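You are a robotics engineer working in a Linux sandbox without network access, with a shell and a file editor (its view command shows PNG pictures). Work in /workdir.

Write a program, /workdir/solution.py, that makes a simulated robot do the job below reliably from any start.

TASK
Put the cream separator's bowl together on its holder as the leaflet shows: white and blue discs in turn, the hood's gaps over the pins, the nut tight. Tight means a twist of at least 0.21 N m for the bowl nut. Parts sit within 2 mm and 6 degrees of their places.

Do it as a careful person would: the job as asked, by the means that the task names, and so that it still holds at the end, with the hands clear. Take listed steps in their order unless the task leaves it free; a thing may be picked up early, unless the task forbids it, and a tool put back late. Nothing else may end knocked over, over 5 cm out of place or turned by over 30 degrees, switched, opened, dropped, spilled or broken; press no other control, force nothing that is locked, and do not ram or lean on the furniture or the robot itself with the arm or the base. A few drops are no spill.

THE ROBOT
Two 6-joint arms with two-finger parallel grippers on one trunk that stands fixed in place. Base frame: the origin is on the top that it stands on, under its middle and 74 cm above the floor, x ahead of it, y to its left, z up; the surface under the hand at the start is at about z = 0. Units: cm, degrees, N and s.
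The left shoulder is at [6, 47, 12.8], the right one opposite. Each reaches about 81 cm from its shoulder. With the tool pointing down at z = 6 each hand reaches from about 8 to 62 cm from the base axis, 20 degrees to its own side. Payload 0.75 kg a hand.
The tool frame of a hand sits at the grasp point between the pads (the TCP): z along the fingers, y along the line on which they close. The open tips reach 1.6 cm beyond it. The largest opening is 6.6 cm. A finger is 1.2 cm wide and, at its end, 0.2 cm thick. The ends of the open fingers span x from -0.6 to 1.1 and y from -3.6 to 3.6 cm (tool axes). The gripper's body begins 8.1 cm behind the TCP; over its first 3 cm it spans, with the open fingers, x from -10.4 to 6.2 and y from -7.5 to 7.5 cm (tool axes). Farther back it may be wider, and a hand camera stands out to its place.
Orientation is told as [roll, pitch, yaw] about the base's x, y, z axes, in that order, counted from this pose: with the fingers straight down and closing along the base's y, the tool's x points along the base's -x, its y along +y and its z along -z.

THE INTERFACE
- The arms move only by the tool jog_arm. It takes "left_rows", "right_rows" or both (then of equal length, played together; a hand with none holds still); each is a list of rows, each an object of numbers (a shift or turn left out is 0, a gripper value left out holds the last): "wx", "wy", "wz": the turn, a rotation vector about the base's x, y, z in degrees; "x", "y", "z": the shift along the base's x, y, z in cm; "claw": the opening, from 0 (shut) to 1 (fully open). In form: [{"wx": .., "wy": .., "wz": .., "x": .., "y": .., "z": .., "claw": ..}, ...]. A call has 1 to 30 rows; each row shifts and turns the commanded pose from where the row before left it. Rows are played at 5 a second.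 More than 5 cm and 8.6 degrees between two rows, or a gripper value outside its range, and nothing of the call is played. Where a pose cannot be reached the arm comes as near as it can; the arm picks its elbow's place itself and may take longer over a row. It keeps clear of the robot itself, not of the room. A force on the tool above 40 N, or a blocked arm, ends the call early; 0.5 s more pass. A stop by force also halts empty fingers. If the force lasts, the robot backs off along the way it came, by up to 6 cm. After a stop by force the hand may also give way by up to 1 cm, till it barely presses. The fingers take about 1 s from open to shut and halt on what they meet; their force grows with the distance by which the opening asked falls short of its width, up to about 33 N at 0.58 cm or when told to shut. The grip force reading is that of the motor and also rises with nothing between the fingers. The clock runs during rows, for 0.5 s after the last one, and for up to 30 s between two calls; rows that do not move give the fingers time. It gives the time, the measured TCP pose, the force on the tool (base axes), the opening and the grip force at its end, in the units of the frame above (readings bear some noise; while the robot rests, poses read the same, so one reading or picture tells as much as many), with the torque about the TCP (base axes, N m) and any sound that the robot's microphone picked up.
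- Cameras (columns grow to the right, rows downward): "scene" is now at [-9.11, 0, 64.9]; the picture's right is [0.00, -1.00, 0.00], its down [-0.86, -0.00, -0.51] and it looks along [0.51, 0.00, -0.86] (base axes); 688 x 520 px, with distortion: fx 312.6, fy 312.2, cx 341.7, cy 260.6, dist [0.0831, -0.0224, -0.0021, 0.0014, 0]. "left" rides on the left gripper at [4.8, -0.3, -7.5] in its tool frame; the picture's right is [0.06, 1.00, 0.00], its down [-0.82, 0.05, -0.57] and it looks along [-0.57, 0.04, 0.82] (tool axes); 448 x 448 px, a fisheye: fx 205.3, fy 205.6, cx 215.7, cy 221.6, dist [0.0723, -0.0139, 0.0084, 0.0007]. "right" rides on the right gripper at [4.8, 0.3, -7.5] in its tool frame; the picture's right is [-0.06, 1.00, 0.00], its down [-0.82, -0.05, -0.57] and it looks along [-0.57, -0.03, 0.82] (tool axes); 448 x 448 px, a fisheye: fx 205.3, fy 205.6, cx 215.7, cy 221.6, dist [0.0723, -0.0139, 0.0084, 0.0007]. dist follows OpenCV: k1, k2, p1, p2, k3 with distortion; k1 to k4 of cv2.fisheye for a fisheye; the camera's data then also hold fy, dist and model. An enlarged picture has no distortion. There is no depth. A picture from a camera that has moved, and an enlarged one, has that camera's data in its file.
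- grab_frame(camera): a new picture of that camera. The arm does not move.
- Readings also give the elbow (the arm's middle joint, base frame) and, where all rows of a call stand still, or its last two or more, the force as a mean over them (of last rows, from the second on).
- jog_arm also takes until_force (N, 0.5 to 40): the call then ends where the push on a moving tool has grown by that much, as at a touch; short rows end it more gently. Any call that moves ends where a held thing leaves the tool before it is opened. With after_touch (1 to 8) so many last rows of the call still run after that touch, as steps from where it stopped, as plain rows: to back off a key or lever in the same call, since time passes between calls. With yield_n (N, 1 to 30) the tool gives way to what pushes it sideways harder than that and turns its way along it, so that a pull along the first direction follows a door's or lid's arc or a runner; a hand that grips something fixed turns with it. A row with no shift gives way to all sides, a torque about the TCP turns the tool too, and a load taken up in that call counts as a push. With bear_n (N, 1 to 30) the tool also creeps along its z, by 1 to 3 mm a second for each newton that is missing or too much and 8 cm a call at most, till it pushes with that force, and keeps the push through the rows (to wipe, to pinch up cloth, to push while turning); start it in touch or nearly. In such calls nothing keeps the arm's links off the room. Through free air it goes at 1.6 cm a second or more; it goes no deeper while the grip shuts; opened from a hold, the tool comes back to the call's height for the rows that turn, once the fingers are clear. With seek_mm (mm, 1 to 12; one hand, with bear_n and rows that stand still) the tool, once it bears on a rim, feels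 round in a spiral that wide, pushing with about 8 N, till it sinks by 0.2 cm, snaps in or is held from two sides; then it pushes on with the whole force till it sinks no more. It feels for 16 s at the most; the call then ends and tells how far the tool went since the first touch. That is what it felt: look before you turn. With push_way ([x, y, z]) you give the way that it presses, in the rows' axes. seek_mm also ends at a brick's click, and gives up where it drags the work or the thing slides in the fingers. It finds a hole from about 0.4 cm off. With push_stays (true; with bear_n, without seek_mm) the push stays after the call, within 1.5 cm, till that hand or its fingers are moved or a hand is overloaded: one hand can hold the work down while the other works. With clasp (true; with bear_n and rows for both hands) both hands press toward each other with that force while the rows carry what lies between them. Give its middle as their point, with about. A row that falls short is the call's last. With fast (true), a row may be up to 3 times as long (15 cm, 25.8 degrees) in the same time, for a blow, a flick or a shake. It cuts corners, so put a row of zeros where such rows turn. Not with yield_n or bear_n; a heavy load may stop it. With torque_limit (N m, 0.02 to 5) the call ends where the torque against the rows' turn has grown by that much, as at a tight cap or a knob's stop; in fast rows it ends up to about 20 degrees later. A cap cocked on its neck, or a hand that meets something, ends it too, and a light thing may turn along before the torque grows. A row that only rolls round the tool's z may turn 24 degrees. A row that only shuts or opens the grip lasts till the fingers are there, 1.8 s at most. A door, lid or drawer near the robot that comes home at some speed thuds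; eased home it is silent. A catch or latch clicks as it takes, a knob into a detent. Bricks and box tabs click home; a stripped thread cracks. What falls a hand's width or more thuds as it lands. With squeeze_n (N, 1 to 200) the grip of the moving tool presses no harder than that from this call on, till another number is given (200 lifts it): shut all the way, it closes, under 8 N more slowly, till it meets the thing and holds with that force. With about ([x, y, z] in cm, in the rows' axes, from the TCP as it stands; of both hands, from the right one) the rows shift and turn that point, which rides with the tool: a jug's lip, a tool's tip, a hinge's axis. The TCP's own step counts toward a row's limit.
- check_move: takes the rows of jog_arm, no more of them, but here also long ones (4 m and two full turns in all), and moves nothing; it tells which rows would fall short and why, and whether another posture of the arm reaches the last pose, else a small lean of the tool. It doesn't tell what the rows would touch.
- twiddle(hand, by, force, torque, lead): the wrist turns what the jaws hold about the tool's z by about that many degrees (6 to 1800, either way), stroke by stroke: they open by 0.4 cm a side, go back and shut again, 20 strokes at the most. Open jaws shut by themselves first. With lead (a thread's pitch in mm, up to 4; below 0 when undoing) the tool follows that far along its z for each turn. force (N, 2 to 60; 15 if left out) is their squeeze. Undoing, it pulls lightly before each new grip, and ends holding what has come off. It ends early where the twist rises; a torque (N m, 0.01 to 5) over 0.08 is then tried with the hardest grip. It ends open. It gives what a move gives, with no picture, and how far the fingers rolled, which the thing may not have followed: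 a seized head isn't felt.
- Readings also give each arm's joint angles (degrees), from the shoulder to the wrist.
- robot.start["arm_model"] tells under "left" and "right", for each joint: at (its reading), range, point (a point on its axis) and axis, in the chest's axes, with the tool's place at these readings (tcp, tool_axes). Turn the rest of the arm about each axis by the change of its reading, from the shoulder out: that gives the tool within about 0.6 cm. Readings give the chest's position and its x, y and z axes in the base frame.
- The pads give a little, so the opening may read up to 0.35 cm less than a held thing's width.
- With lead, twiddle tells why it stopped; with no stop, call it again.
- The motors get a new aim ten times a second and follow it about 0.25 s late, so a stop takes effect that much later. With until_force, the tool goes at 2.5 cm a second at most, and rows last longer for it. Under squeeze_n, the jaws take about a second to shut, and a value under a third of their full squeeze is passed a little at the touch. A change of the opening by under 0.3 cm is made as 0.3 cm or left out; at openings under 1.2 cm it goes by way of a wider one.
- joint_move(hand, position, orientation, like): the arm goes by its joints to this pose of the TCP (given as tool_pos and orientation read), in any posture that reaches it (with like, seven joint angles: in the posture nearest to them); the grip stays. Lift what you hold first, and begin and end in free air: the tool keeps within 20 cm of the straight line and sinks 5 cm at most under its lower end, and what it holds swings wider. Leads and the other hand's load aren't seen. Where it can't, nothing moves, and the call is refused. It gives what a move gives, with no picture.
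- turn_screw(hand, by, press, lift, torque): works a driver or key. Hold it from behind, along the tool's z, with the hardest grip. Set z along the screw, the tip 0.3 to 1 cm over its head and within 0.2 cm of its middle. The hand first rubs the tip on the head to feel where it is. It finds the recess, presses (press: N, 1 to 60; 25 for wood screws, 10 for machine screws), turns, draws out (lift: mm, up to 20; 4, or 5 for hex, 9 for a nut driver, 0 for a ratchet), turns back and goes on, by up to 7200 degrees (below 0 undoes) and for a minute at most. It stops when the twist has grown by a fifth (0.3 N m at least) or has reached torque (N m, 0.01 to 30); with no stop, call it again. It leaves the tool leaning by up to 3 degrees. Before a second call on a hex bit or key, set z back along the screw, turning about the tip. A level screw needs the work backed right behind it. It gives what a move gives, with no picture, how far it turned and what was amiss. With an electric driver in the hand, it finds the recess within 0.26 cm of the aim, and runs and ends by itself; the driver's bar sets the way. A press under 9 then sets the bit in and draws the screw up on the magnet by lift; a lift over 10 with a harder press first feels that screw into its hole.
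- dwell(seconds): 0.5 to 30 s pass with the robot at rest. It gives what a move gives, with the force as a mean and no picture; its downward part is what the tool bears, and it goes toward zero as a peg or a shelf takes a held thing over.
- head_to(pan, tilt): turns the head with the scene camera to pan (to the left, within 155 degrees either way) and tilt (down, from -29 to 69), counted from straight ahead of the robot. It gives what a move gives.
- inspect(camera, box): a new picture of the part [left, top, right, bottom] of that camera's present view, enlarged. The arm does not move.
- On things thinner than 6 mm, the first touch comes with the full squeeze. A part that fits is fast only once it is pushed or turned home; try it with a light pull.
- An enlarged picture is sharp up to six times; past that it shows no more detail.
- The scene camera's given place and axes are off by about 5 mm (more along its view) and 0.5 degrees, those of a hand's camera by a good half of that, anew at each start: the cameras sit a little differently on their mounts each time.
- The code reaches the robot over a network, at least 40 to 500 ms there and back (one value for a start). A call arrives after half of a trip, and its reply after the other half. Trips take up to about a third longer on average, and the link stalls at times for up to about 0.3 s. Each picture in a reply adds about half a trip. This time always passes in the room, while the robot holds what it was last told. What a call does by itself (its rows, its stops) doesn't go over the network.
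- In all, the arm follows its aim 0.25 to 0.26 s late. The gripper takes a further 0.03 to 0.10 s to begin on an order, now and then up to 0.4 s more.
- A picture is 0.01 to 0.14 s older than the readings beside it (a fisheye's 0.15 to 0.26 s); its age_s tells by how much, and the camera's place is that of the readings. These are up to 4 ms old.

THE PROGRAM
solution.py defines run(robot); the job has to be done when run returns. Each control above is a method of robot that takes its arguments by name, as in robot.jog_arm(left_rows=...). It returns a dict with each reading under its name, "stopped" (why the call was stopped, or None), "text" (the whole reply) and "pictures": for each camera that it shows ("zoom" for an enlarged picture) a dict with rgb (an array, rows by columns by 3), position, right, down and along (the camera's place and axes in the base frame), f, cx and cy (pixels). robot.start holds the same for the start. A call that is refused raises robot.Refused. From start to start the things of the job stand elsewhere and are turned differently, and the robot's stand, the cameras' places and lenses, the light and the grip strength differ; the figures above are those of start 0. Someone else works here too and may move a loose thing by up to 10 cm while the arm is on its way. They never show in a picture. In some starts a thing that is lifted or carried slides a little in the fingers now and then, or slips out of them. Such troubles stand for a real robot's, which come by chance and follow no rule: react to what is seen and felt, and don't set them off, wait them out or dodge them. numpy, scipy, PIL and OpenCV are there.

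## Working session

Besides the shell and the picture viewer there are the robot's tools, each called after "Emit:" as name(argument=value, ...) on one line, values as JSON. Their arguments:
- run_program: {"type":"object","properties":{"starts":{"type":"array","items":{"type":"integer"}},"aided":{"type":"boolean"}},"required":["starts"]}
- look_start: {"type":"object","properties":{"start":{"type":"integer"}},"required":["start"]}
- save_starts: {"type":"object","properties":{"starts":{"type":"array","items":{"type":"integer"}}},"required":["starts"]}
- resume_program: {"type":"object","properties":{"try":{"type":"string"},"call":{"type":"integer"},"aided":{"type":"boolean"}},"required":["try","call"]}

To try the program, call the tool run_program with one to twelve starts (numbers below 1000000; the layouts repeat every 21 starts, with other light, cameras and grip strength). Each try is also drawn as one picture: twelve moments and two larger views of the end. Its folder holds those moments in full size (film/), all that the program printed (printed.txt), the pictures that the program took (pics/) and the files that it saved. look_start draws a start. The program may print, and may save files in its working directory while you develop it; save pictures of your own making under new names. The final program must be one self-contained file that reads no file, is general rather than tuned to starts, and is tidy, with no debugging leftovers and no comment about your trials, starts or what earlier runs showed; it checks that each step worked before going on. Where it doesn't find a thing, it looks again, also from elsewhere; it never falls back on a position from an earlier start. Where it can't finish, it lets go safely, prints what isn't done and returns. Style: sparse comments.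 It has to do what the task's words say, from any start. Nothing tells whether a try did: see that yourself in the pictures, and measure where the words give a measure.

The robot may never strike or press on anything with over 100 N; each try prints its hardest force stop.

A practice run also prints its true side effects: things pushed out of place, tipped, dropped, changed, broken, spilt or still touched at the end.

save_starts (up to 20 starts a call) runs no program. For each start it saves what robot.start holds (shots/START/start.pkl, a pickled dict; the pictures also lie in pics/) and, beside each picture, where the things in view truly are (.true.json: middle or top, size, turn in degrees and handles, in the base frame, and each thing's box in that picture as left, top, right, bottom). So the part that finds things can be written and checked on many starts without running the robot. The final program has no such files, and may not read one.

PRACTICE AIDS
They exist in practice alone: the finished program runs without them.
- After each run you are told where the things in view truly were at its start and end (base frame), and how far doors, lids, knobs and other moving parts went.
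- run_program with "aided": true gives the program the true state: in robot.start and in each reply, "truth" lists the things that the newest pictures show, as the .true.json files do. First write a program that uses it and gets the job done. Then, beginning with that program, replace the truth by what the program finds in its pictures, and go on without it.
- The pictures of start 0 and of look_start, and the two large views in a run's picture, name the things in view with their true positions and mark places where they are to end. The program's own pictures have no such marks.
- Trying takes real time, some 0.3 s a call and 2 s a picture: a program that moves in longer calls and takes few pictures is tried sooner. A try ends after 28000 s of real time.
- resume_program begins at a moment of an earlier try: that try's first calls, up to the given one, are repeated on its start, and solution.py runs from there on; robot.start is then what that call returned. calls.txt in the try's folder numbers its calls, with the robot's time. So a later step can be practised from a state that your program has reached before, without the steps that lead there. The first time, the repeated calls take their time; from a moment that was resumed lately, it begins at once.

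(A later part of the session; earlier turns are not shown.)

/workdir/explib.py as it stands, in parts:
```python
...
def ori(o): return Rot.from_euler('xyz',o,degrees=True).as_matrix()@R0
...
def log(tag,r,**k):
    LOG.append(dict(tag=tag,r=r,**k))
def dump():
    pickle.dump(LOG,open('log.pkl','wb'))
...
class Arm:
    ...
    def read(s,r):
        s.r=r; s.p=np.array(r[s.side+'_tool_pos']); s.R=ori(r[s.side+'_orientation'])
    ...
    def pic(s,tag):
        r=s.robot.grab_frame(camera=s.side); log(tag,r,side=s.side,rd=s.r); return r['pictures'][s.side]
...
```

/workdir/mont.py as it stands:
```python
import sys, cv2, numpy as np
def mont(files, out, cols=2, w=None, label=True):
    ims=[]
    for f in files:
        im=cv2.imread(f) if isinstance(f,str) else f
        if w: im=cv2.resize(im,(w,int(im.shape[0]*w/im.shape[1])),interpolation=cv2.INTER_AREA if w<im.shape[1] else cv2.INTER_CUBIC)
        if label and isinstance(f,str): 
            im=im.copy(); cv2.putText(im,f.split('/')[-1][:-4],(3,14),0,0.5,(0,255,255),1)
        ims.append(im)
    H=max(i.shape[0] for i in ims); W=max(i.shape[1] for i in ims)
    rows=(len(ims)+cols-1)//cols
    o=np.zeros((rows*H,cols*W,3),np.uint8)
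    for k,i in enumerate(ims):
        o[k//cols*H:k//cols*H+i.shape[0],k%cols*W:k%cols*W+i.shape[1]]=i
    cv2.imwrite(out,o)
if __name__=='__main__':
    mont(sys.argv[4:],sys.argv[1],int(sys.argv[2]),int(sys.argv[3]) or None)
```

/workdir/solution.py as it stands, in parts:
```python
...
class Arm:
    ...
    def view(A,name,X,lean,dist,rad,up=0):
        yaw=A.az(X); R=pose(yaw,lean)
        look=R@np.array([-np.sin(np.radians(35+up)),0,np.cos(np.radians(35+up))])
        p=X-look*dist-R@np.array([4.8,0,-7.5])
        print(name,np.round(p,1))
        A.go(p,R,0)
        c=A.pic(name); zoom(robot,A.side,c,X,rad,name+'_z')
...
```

View /workdir/pics/a.png

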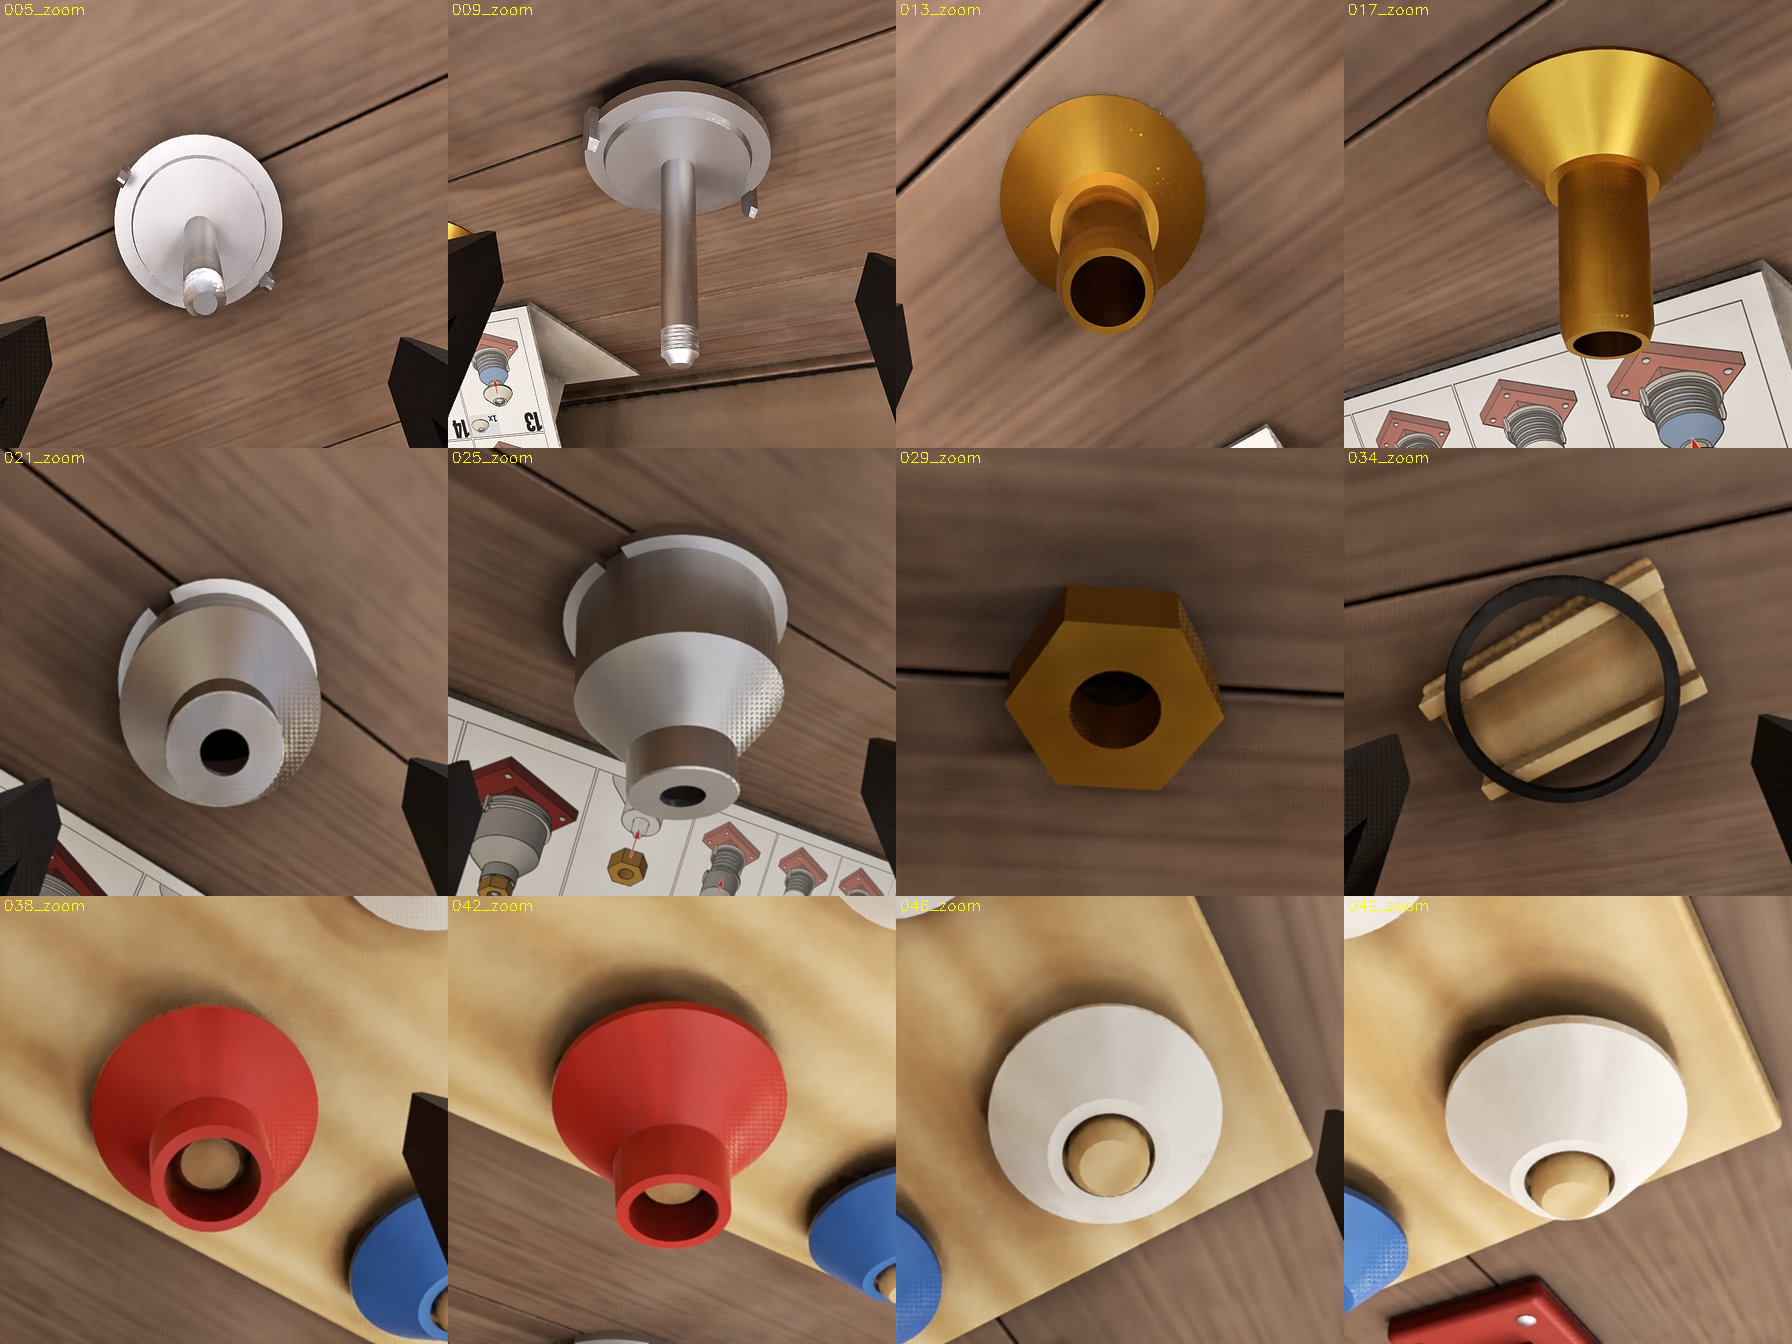

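View /workdir/pics/b.png

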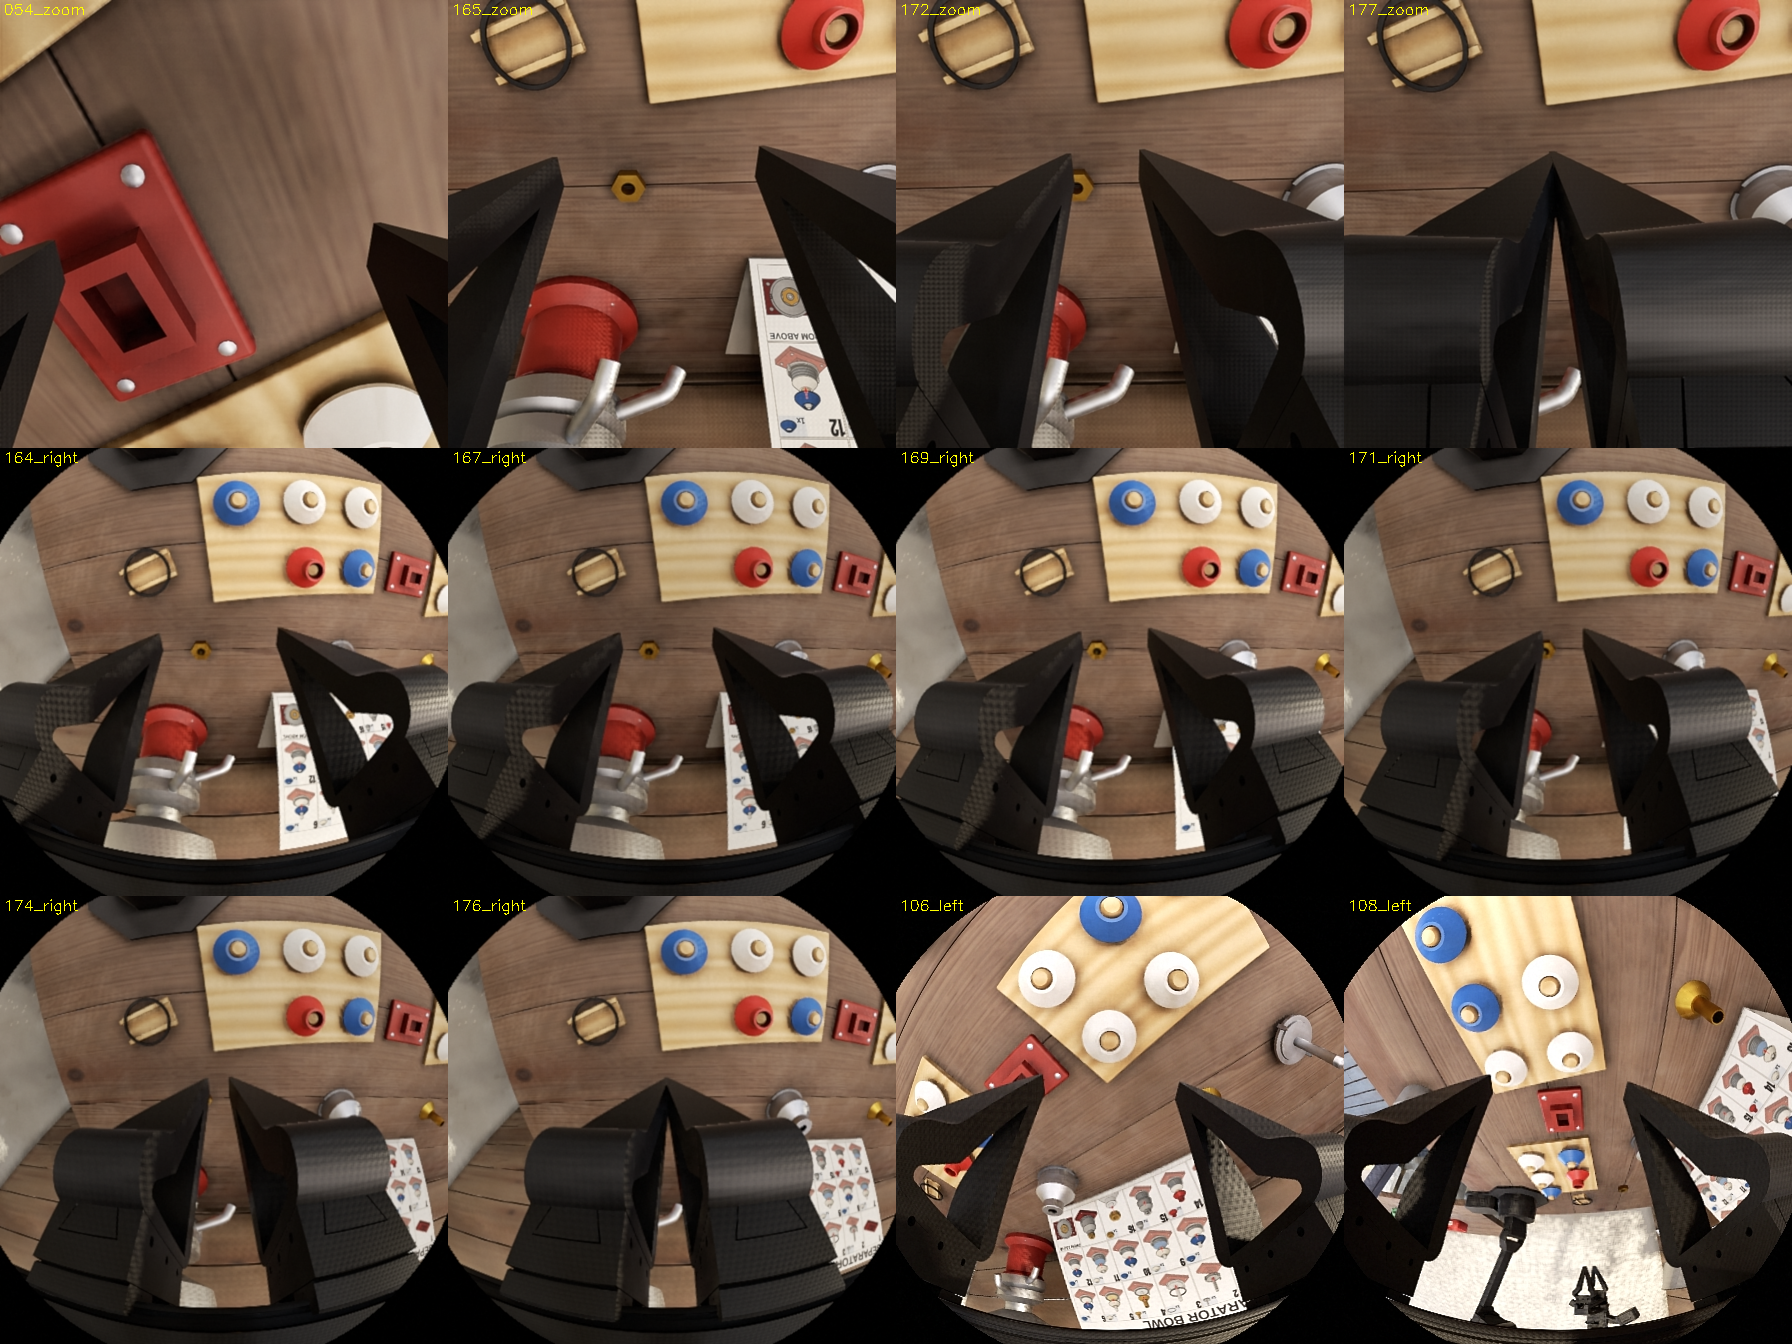

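```bash
cd /workdir; cat > vis0.py <<'E'
import numpy as np, cv2
from scipy.spatial.transform import Rotation as Rot
def rot(v): return cv2.Rodrigues(np.asarray(v,float))[0]
def frame(R,p):
    T=np.eye(4); T[:3,:3]=R; T[:3,3]=p; return T
def apply(T,X): return X@T[:3,:3].T+T[:3,3]
inv=np.linalg.inv
class View:
    def __init__(s,pic):
        s.rgb=pic['rgb']; s.model=pic.get('model'); s.dist=pic.get('dist')
        s.f=np.array([pic['f'],pic.get('fy',pic['f'])]); s.c=np.array([pic['cx'],pic['cy']])
        R=np.array([pic['right'],pic['down'],pic['along']]).T
        u,_,v=np.linalg.svd(R); s.T=frame(u@v,pic['position'])
        s.img=np.sqrt(cv2.GaussianBlur(s.rgb.astype(np.float32),(0,0),0.6)+8)
    def project(s,P):
        if s.model=='fisheye':
            r=np.maximum(np.hypot(P[...,0],P[...,1]),1e-9); t=np.arctan2(r,P[...,2]); k=s.dist; q=t*t
            return P[...,:2]*(t*(1+q*(k[0]+q*(k[1]+q*(k[2]+q*k[3]))))/r)[...,None]*s.f+s.c
        z=np.maximum(P[...,2],1e-3); x,y=P[...,0]/z,P[...,1]/z
        if s.model=='radial':
            k1,k2,p1,p2,k3=s.dist; q=x*x+y*y; g=1+q*(k1+q*(k2+q*k3))
            x,y=x*g+2*p1*x*y+p2*(q+2*x*x),y*g+p1*(q+2*y*y)+2*p2*x*y
        return np.stack([x,y],-1)*s.f+s.c
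    def sample(s,uv,img=None):
        uv=uv.astype(np.float32)
        return cv2.remap(s.img if img is None else img,uv[...,0],uv[...,1],cv2.INTER_LINEAR,borderMode=cv2.BORDER_REPLICATE)
    def inside(s,uv,m=3):
        h,w=s.rgb.shape[:2]
        return (uv[...,0]>m)&(uv[...,0]<w-m)&(uv[...,1]>m)&(uv[...,1]<h-m)
def hidden(prof,X,eye):
    prof=np.asarray(prof); d=eye-X; d/=np.linalg.norm(d,axis=1)[:,None]
    t=np.r_[0.06,0.12,np.arange(0.2,12,0.15)]
    P=X[:,None]+d[:,None]*t[None,:,None]
    R=np.interp(P[...,2],prof[:,1]+np.arange(len(prof))*1e-6,prof[:,0],left=-1,right=-1)
    return (np.hypot(P[...,0],P[...,1])<R-0.012).any(1)
def lathe(prof,circles,sides,eye,ds=0.2,vis=None):
    X,D,G=[],[],[]
    for g,(r,z) in enumerate(circles):
        a=np.linspace(0,2*np.pi,60,endpoint=False)
        X.append(np.c_[r*np.cos(a),r*np.sin(a),a*0+z]); D.append(np.c_[-np.sin(a),np.cos(a),a*0]); G.append(a*0+g)
    rho,phi=np.hypot(*eye[:2]),np.arctan2(eye[1],eye[0])
    for g,i in enumerate(sides):
        (r0,z0),(r1,z1)=prof[i],prof[i+1]
        c=(r0+(r1-r0)/(z1-z0)*(eye[2]-z0))/rho
        t=np.linspace(0.1,0.9,10)
        for sg in (1,-1):
            a=phi+sg*np.arccos(np.clip(c,-1,1))
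            A=np.array([r0*np.cos(a),r0*np.sin(a),z0]); B=np.array([r1*np.cos(a),r1*np.sin(a),z1])
            X.append(A+t[:,None]*(B-A)); D.append(np.tile((B-A)/np.linalg.norm(B-A),(10,1))); G.append(t*0+(100+g if abs(c)<0.98 else -1))
    X,D,G=np.vstack(X),np.vstack(D),np.concatenate(G)
    return X,D,G
def search(view,uv,n,L):
    s=np.arange(-L-1,L+1.01,0.5); t=np.c_[-n[:,1],n[:,0]]
    P=uv[:,None]+n[:,None]*s[None,:,None]
    I=sum(view.sample(P+k*t[:,None]) for k in (-1,0,1))/3
    g=np.linalg.norm(I[:,2:]-I[:,:-2],axis=2); s=s[1:-1]
    a,b,c=g[:,:-2],g[:,1:-1],g[:,2:]
    pk=np.where((b>=a)&(b>c),b,0)
    off=s[1:-1]+0.25*(a-c)/np.minimum(a-2*b+c,-1e-6)
    return off,pk
E
cat > shape.py <<'E'
from vis0 import *
import pickle,sys
from scipy.optimize import least_squares
LOG=pickle.load(open('runs/006_start4/log.pkl','rb'))
T0={t['name']:t for t in LOG[0]['r']['truth']}
def disc(p): return [(3,0),(3,p[0]),(p[1],2.0),(0,2.0)],[(3,0),(3,p[0]),(p[1],2),(p[2],2)],[1]
def red(p): return [(3,0),(3,p[0]),(p[1],p[2]),(p[1],3.4),(0,3.4)],[(3,0),(3,p[0]),(p[1],p[2]),(p[1],3.4),(p[3],3.4)],[1,2]
def cone(p):
    pr=[(2.75,0),(2.75,p[0]),(p[1],p[2]),(p[3],p[2]),(p[3],p[4]),(p[5],5.7),(0,5.7)]
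    return pr,[pr[1],pr[2],pr[3],pr[5],(p[6],5.7)],[1,3]
def hood(p):
    pr=[(4,0),(4,p[0]),(p[1],p[0]),(p[1],p[2]),(p[3],p[4]),(p[3],7.2),(0,7.2)]
    return pr,[pr[1],pr[2],pr[3],pr[4],pr[5],(p[5],7.2)],[2,3,4]
def base(p):
    pr=[(3.8,p[0]),(3.8,p[1]),(p[2],p[1]),(p[3],p[4]),(p[5],p[4]),(p[5],p[6]),(p[7],10.6),(0,10.6)]
    return pr,[pr[0],pr[1],pr[2],pr[3],pr[4],pr[5],pr[6]],[4]
def ring(p): return [(3.55,0),(3.55,.4),(0,.4)],[(3.55,0.4),(p[0],0.4)],[]
S=dict(disc=(disc,[.2,1.4,1.05],[17.8,-18.7,2]),red=(red,[.2,1.35,2,1.05],[27.8,-27,2]),cone=(cone,[.08,1.25,1.7,.95,5.3,.85,.7],[45.8,13.2,0]),
 hood=(hood,[.3,3.5,3.9,1.5,5.9,.62],[44.4,-16.7,0]),base=(base,[1.2,1.7,3.1,2.95,2.0,.6,10.1,.35],[43.4,29.9,0]),ring=(ring,[3.15],[28.4,-49.9,1.3]))
out=[]
for name in sys.argv[1:]:
    fn,p0,pos=S[name]; p=np.array(p0)
    vs=[View(l['r']['pictures']['zoom']) for l in LOG if l['tag']==name+'_z']
    Ts=[]
    def pts(v,T,p):
        pr,c,sd=fn(p); eye=inv(T)[:3,3]; X,D,G=lathe(pr,c,sd,eye); return X,D,G,pr,eye
    def geo(v,T,p):
        X,D,G,pr,eye=pts(v,T,p); ok=~hidden(pr,X,eye)&(G>=0)
        uv=v.project(apply(T,X)); t=v.project(apply(T,X+0.01*D))-uv; t/=np.linalg.norm(t,axis=1)[:,None]
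        return uv,np.c_[t[:,1],-t[:,0]],ok
    for v in vs:
        T=inv(v.T)@frame(np.eye(3),pos)
        gx=cv2.GaussianBlur(cv2.Sobel(v.img,cv2.CV_32F,1,0),(0,0),2);gy=cv2.GaussianBlur(cv2.Sobel(v.img,cv2.CV_32F,0,1),(0,0),2)
        best=(-1,)
        for a in np.arange(-8,8.1,.3):
          for b in np.arange(-8,8.1,.3):
            for dz in (0,):
                T1=frame(rot(np.radians([a,b,0])),[0,0,0])@T
                if best[0]<0: X,D,G,pr,eye=pts(v,T,p); ok=~hidden(pr,X,eye)&(G>=0); X=X[ok]; _,n,_=geo(v,T,p); n=n[ok]
                uv=v.project(apply(T1,X))[None]
                sc=np.minimum(np.linalg.norm(v.sample(uv,gx)[0]*n[:,:1]+v.sample(uv,gy)[0]*n[:,1:],axis=1),3).mean()
                if sc>best[0]: best=(sc,T1)
        Ts.append(best[1])
    def upd(T,d): return T@frame(rot([d[0],d[1],0]),d[2:5])
    for it,L in enumerate([14,10,8,6,6,5,5,4,4,3,3,3,2,2,2]):
        M=[]
        for v,T in zip(vs,Ts):
            uv,n,ok=geo(v,T,p); off,pk=search(v,uv,n,L)
            k=(pk*np.exp(-(off/L)**2)).argmax(1); i=np.arange(len(k)); ok&=pk[i,k]>0.1
            M.append((uv+n*off[i,k][:,None],n,ok))
        def res(x):
            o=[(x[:len(p)]-p0)*(100 if it<3 else 1)]
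            for j,(v,T) in enumerate(zip(vs,Ts)):
                T1=upd(T,x[len(p)+5*j:len(p)+5*j+5]); X=pts(v,T1,x[:len(p)])[0]; q,n,ok=M[j]
                o.append(((v.project(apply(T1,X))-q)*n).sum(1)[ok])
            return np.concatenate(o)
        r=least_squares(res,np.r_[p,np.zeros(5*len(vs))],loss='cauchy',f_scale=max(.4,L/5))
        Ts=[upd(T,r.x[len(p)+5*j:len(p)+5*j+5]) for j,T in enumerate(Ts)]; p=r.x[:len(p)]
    print(name,np.round(p,3),'med',np.median(abs(r.fun)))
    for v,T in zip(vs,Ts):
        W=v.T@T; print('   ',np.round(W[:3,3]-pos,2),np.round(np.degrees(W[:2,2]),1))
        uv,n,ok=geo(v,T,p); im=cv2.resize(v.rgb[::-1,::-1,::-1].copy(),None,fx=2,fy=2,interpolation=cv2.INTER_CUBIC)
        for u in uv[ok]: cv2.circle(im,(int(round((447-u[0])*2+.5)),int(round((447-u[1])*2+.5))),1,(0,255,0),-1)
        out.append(im[60:-60,120:-120])
from mont import mont
mont(out,'pics/a.png',3)
E
python3 shape.py disc red ring; python3 shape.py cone hood base
```

```text
disc [0.085 1.076 1.076] med 0.22692561456453966
    [ 0.36  0.09 -0.27] [-1.9 -0.9]
    [0.19 0.17 0.06] [-1.8 -2.5]
red [0.249 1.403 1.935 1.098] med 0.20531763714588636
    [ 0.57  0.09 -0.29] [-1.3  0.6]
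    [0.44 0.25 0.03] [-1.  -0.1]
ring [3.082] med 0.293107698112812
    [ 0.23 -0.27 -0.31] [-1.8  1. ]
cone [0.071 1.352 1.691 1.049 5.3   0.751 0.751] med 0.05633128395035719
    [-0.51 -0.38  0.44] [2.5 2.4]
    [0.06 0.76 0.05] [2.  1.7]
hood [0.502 3.539 3.749 1.818 5.74  0.727] med 0.17561323237426307
    [0.58 0.07 0.05] [-1.3  0.8]
    [-0.07  0.18  0.23] [-1.  -0.1]
base [ 1.219  1.723  3.056  2.955  2.02   0.692 10.092  0.577] med 0.17316371027669747
    [-0.64 -1.14  0.32] [0.4 3.2]
    [-0.46  0.02 -0.01] [1.4 2.5]
```

View /workdir/pics/a.png

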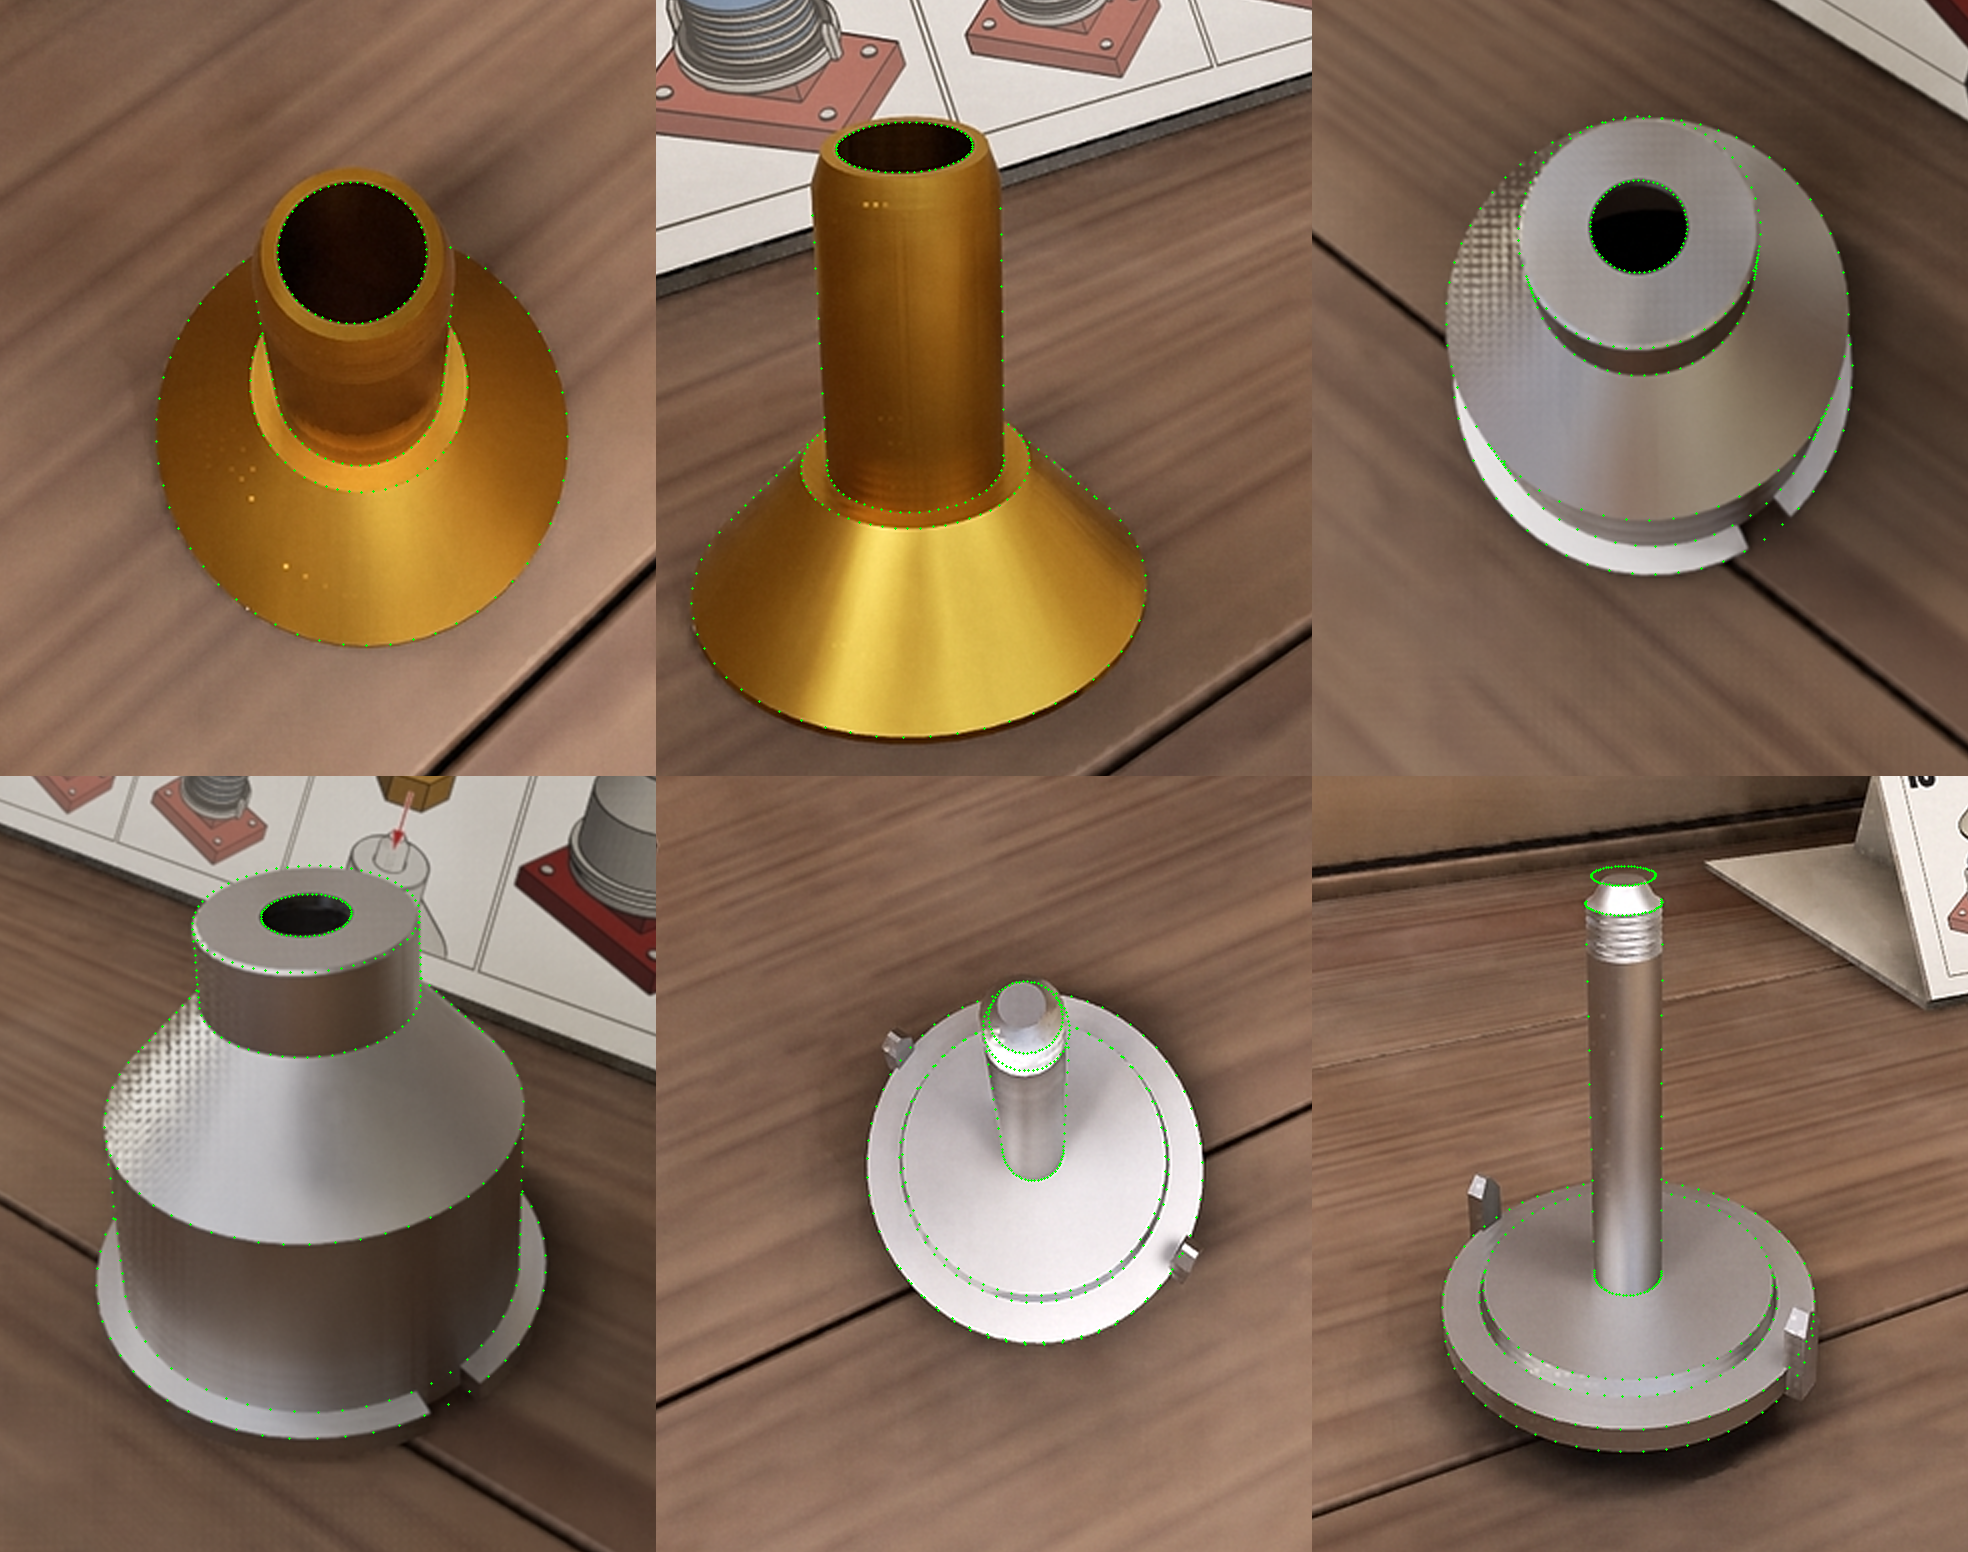

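```bash
cd /workdir; python3 - <<'E'
import re
s=open('shape.py').read()
s=s.replace("disc=(disc,[.2,1.4,1.05]","disc=(disc,[.25,1.4,1.1]").replace("[.08,1.25,1.7,.95,5.3,.85,.7]","[.07,1.35,1.7,1.05,5.2,.9,.75]").replace("[.3,3.5,3.9,1.5,5.9,.62]","[.5,3.55,3.75,1.82,5.74,.73]").replace("[1.2,1.7,3.1,2.95,2.0,.6,10.1,.35]","[1.2,1.7,3.05,2.9,2.1,.7,10.1,.4]")
s=s.replace("k=(pk*np.exp(-(off/L)**2)).argmax(1)","k=(np.minimum(pk,.4)*np.exp(-(off/L)**2)).argmax(1)")
s=s.replace("(100 if it<3 else 1)","(1000 if it<7 else 1)")
s=s.replace("ok&=pk[i,k]>0.1","ok&=pk[i,k]>0.06")
s=s.replace("mont(out,'pics/a.png',3)","mont(out,'pics/a.png',3,500)")
open('shape.py','w').write(s)
E
python3 shape.py  red cone hood;  python3 shape.py disc ring base
```

```text
red [0.16  1.385 1.974 1.085] med 0.25439788217349546
    [ 0.56  0.08 -0.2 ] [-1.8  0.1]
    [0.24 0.05 0.22] [-1.   0.4]
cone [0.077 1.352 1.694 1.049 5.2   0.921 0.751] med 0.08745604166915824
    [-0.51 -0.38  0.43] [2.6 2.4]
    [0.06 0.77 0.06] [1.9 1.7]
hood [0.501 3.539 3.742 1.818 5.733 0.728] med 0.14719144141693946
    [0.58 0.07 0.05] [-1.3  0.8]
    [-0.08  0.18  0.23] [-0.9 -0. ]
disc [0.261 1.45  1.094] med 0.1398028624575901
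    [ 0.37  0.11 -0.42] [-1.4  0.5]
    [ 0.23  0.27 -0.12] [-0.8 -0.4]
ring [3.139] med 0.17893786122324704
    [ 0.27 -0.28 -0.29] [-0.3  0.9]
base [ 1.525  2.032  3.057  2.958  2.329  0.695 10.23   0.389] med 0.12920389312648917
    [-0.73 -1.14  0.09] [2.4 2.8]
    [-0.45  0.01 -0.33] [1.3 2.5]
```

View /workdir/pics/a.png

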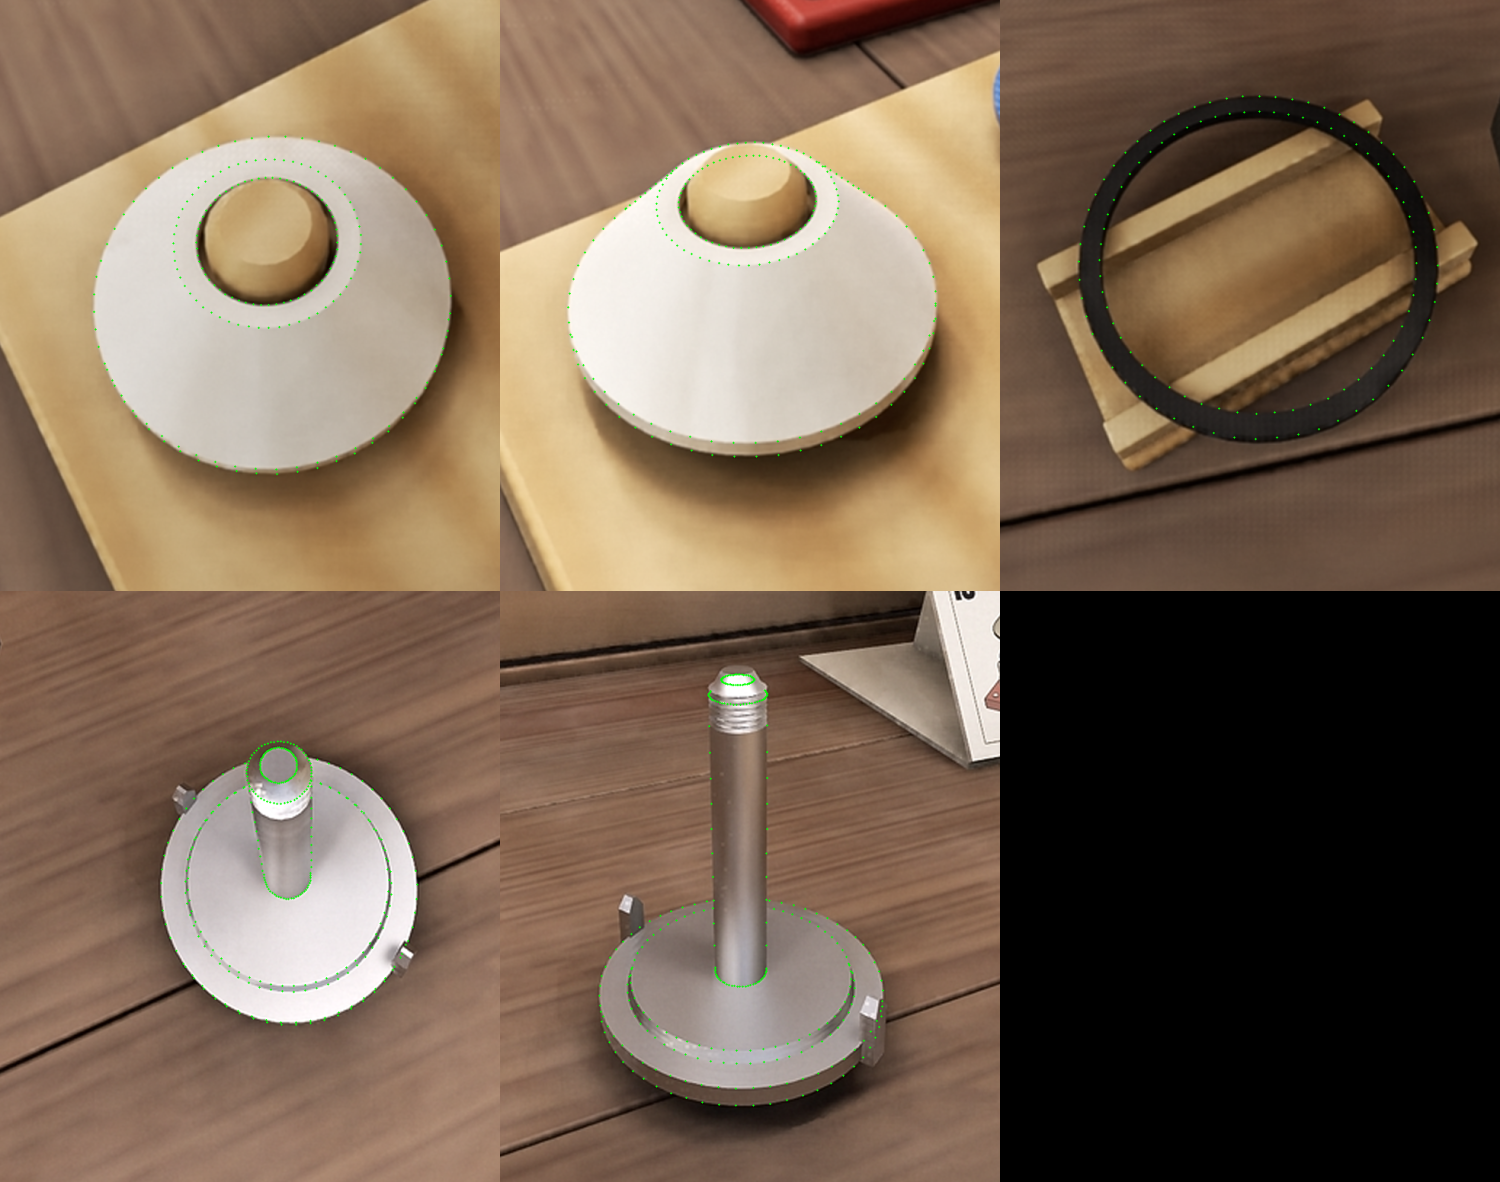

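```bash
cd /workdir; cat > kin.py <<'E'
from vis0 import *
import pickle,sys
from scipy.optimize import least_squares
from explib import ori
LOG=pickle.load(open(sys.argv[1]+'/log.pkl','rb'))
discs=[np.r_[t['centre'][:2],2.0] for t in LOG[0]['r']['truth'] if t['name'] in('white disc','blue disc')]
prof=[(3,0),(3,.25),(1.45,2),(0,2)]
cal=[l for l in LOG if l['tag']=='cal']
mask={}
for sd in ('left','right'):
    m=np.percentile([l['r']['pictures'][sd]['rgb'].max(2) for l in cal if l['side']==sd],70,axis=0)
    mask[sd]=cv2.dilate((m<75).astype(np.uint8),np.ones((7,7)))
    mask[sd][215:,:150]=1;mask[sd][215:,290:]=1
def geo(v,Tcw,sd):
    Xs,Ds,I=[],[],[]
    for j,d in enumerate(discs):
        eye=inv(Tcw)[:3,3]-d
        if np.linalg.norm(eye)>45: continue
        X,D,G=lathe(prof,[(3,0),(3,.25),(1.45,2),(1.1,2)],[1],eye)
        near=(X[:,:2]@eye[:2]>(X[:,:2]**2).sum(1))
        ok=~hidden(prof,X,eye)&(G>=0)&~((G==1)&near)&(G!=3)&~((G==0)&~near)
        Xs.append(X[ok]+d);Ds.append(D[ok]);I.append(np.full(ok.sum(),j))
    X,D,I=np.vstack(Xs),np.vstack(Ds),np.concatenate(I)
    uv=v.project(apply(Tcw,X)); t=v.project(apply(Tcw,X+.01*D))-uv; t/=np.linalg.norm(t,axis=1)[:,None]
    ok=v.inside(uv)&(v.sample(uv[None],mask[sd])[0]==0)
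    return X[ok],uv[ok],np.c_[t[:,1],-t[:,0]][ok],I[ok]
out=[]
for l in cal:
    sd=l['side']; v=View(l['r']['pictures'][sd]); T=inv(v.T)
    X,uv,n,I=geo(v,T,sd)
    if len(set(I))<3: continue
    gx=cv2.GaussianBlur(cv2.Sobel(v.img,cv2.CV_32F,1,0),(0,0),1.5);gy=cv2.GaussianBlur(cv2.Sobel(v.img,cv2.CV_32F,0,1),(0,0),1.5)
    best=(-1,)
    for a in np.arange(-5,5.1,.5):
      for b in np.arange(-5,5.1,.5):
       for c in (-3,-1.5,0,1.5,3):
        T1=frame(rot(np.radians([a,b,c])),[0,0,0])@T
        u=v.project(apply(T1,X[::3]))[None]
        sc=np.minimum(np.linalg.norm(v.sample(u,gx)[0]*n[::3,:1]+v.sample(u,gy)[0]*n[::3,1:],axis=1),5).mean()
        if sc>best[0]: best=(sc,T1)
    T=best[1]
    for L in (6,5,4,3,3,2,2,2):
        X,uv,n,I=geo(v,T,sd); off,pk=search(v,uv,n,L)
        k=(np.minimum(pk,1)*np.exp(-(off/L)**2)).argmax(1); i=np.arange(len(k)); ok=pk[i,k]>0.1
        q=(uv+n*off[i,k][:,None])[ok]; X=X[ok]; n=n[ok]; I=I[ok]
        r=least_squares(lambda x:((v.project(apply(frame(rot(x[:3]),x[3:])@T,X))-q)*n).sum(1),np.zeros(6),loss='cauchy',f_scale=L/5)
        T=frame(rot(r.x[:3]),r.x[3:])@T
    out.append(dict(v=v,T=T,X=X,q=q,n=n,I=I,l=l,med=np.median(abs(r.fun))))
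def res(x):
    dd=x[:2*len(discs)].reshape(-1,2); o=[dd.ravel()*20]
    for j,a in enumerate(out):
        y=x[2*len(discs)+6*j:][:6]
        o.append(((a['v'].project(apply(frame(rot(y[:3]),y[3:])@a['T'],a['X']+np.c_[dd,dd[:,0]*0][a['I']]))-a['q'])*a['n']).sum(1))
    return np.concatenate(o)
from scipy.sparse import lil_matrix
N=2*len(discs); S=lil_matrix((len(res(np.zeros(N+6*len(out)))),N+6*len(out)),dtype=int); S[:,:N]=1; i0=N
for j,a in enumerate(out): S[i0:i0+len(a['q']),N+6*j:N+6*j+6]=1; i0+=len(a['q'])
r=least_squares(res,np.zeros(N+6*len(out)),loss='soft_l1',f_scale=.3,jac_sparsity=S,x_scale='jac',max_nfev=30)
print(np.round(r.x[:N],2),np.median(abs(r.fun)))
res_=[]
for j,a in enumerate(out):
    y=r.x[N+6*j:][:6]; Tc=inv(frame(rot(y[:3]),y[3:])@a['T']); rd=a['l']['rd']; sd=a['l']['side']
    Tt=frame(ori(rd[sd+'_orientation']),rd[sd+'_tool_pos']); M=inv(Tt)@a['v'].T
    Tr=Tc@inv(M); q=np.array(rd[sd+'_joint angles'])
    print(sd[0],len(set(a['I'])),'%.2f'%a['med'],np.round(Tr[:3,3]-Tt[:3,3],2),np.round(Rot.from_matrix(Tr[:3,:3]@Tt[:3,:3].T).as_rotvec(degrees=True),1),np.round(q[[0,1,3,4,5,6]]).astype(int))
    res_.append((sd,q,Tt,Tr,len(set(a['I'])),a['med'],a['l']['rd']))
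pickle.dump((res_,LOG[0]['r']['arm_model']),open(sys.argv[1]+'/kin.pkl','wb'))
E
time python3 kin.py runs/006_start4
```

```text
[-0.01  0.01 -0.01 -0.2   0.02  0.01 -0.    0.05  0.   -0.08  0.   -0.09
  0.   -0.09 -0.01  0.1   0.02  0.05] 0.17327786686650143
l 6 0.12 [0.54 0.   0.07] [ 0.6 -3.6 -1.5] [ 61  10 100  -9  55  26]
l 4 0.13 [ 0.32 -0.42 -0.48] [ 1.7 -3.5 -1.8] [45  5 95  0 81 27]
l 6 0.16 [-0.05  0.02 -0.39] [ 1.1 -3.3  0.6] [ 61  43  31   0 105  21]
l 4 0.15 [ 0.76 -0.32  0.  ] [ 2.5 -2.2 -0.8] [ 43 -24 127   2  69 -10]
l 5 0.13 [ 0.27 -0.18 -0.29] [ 0.8 -3.  -0.6] [69 19 76  0 85 20]
l 4 0.15 [ 0.4  -0.09 -0.15] [ 2.8 -2.2 -1.5] [ 34 -21 116   0  85  47]
l 4 0.15 [ 0.22 -0.11 -0.25] [ 1.3 -2.6 -1.5] [ 56   7 104  -4  60  25]
l 5 0.10 [ 0.5  -0.12 -0.6 ] [ 1.5 -3.1 -2.1] [58  3 94 -1 84 80]
l 5 0.14 [ 0.17 -0.07 -0.31] [ 1.7 -3.  -0.3] [57 13 84  2 83 20]
l 6 0.16 [-0.01 -0.09 -0.36] [ 2.3 -3.3 -0.1] [ 51  16  83  13  71 -47]
l 6 0.11 [ 0.22 -0.16 -0.28] [ 1.2 -3.1 -1.1] [57 22 67 -2 92 19]
l 6 0.17 [ 0.67 -0.43 -0.14] [ 1.3 -3.  -0. ] [ 60   3  95   1  83 -18]
l 4 0.11 [0.09 0.11 0.04] [ 1.2 -2.9 -2.3] [64 16 90 -3 68 22]
l 4 0.15 [-0.13 -0.04 -0.65] [ 0.7 -4.1  0.1] [60 23 65  0 92  2]
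l 5 0.16 [ 0.49 -0.14  0.01] [ 2.7 -2.1 -1.9] [ 34 -13 118   0  74  20]
l 4 0.09 [ 0.38 -0.06 -0.04] [ 1.5 -2.7 -1.2] [ 56  -5 102 -10  84  90]
l 5 0.16 [ 0.31 -0.   -0.19] [ 2.1 -2.9 -0.2] [50  8 94  1 79 20]
l 4 0.23 [ 0.71 -0.25 -0.28] [ 3.  -2.2 -0.2] [ 42  -2  99   1  84 -35]
l 5 0.16 [ 0.19  0.48 -0.41] [ 1.8 -3.4 -0.4] [57 31 52 -1 98 75]
l 5 0.13 [ 0.3  -0.18 -0.31] [ 1.5 -3.2 -0. ] [60 20 73  1 89 21]
l 5 0.16 [ 0.38 -0.16 -0.38] [ 2.3 -2.9 -0.3] [ 49   0  96  13  75 -54]
r 6 0.31 [-0.05 -0.94  0.48] [-0.1  1.5  0.7] [65 21 73 -6 73 23]
r 4 0.25 [-0.07  0.35  0.55] [1.1 0.4 0.5] [ 35 -12 124   1  67 -28]
r 6 0.17 [-0.34 -0.97  0.26] [0.5 0.7 1.7] [58  4 92 -1 85 20]
r 4 0.20 [-0.5   0.33  0.48] [0.2 1.1 1.8] [ 48 -17 127  -7  70  81]
r 6 0.20 [-0.58 -0.5   0.45] [0.5 0.3 0.2] [50  1 98  1 82 20]
r 5 0.22 [-0.02  0.11  0.52] [0.8 0.7 0. ] [ 43 -12 115   1  78 -45]
r 6 0.16 [-0.55 -0.41  0.37] [0.2 0.6 1.8] [ 52  -6 106  -4  74  22]
r 6 0.22 [-0.24 -1.    0.46] [0.3 1.4 1.5] [ 60  40  39  -1 102  32]
r 4 0.15 [0.31 0.32 0.74] [-0.1  0.9  0.4] [ 65   8 101   0  71  21]
r 4 0.29 [-0.19  0.18  0.42] [0.8 0.4 0.5] [ 31 -10 122   2  68 -33]
r 4 0.15 [-0.19 -0.92  0.38] [0.7 0.9 1.5] [58  6 98 -1 77 20]
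r 7 0.22 [ 0.04 -0.49  0.33] [0.6 1.6 0.3] [ 62  14  80   1  87 -33]
r 4 0.28 [-0.43 -0.07  0.33] [-0.1  0.8  1.1] [ 43 -30 137 -11  59  32]
r 6 0.23 [-0.34 -0.38  0.4 ] [1.  0.4 0.2] [ 42  -1  98   0  84 -39]
r 5 0.47 [-0.08 -0.37  0.  ] [0.9 2.4 2.2] [56 24 77 -1 80 19]
r 4 0.21 [0.1  0.02 0.06] [-0.5  1.   0.7] [ 63  -1 100  -2  71  15]
r 4 0.15 [-0.37  0.13  0.72] [ 1.3 -0.1  1.8] [ 58  -2 106   0  76  19]
r 7 0.34 [ 0.09 -0.72  0.32] [0.5 1.8 0.2] [ 63  36  47   1  98 -46]
r 5 0.35 [-0.33 -0.63  0.02] [1.6 0.9 1.5] [66 13 85 -6 72 22]
r 5 0.28 [-0.36  0.56  0.48] [0.6 0.4 1.6] [ 32 -14 125   0  68  21]
r 3 0.16 [-0.22 -0.8   0.42] [0.3 0.9 0.3] [ 62   7 103   0  70  20]
r 4 0.51 [-0.44 -0.98 -0.79] [ 5.4 -0.3 -1.1] [ 33 -21 127  13  64 -50]
real	0m10.934s
user	0m12.612s
sys	0m0.187s
```

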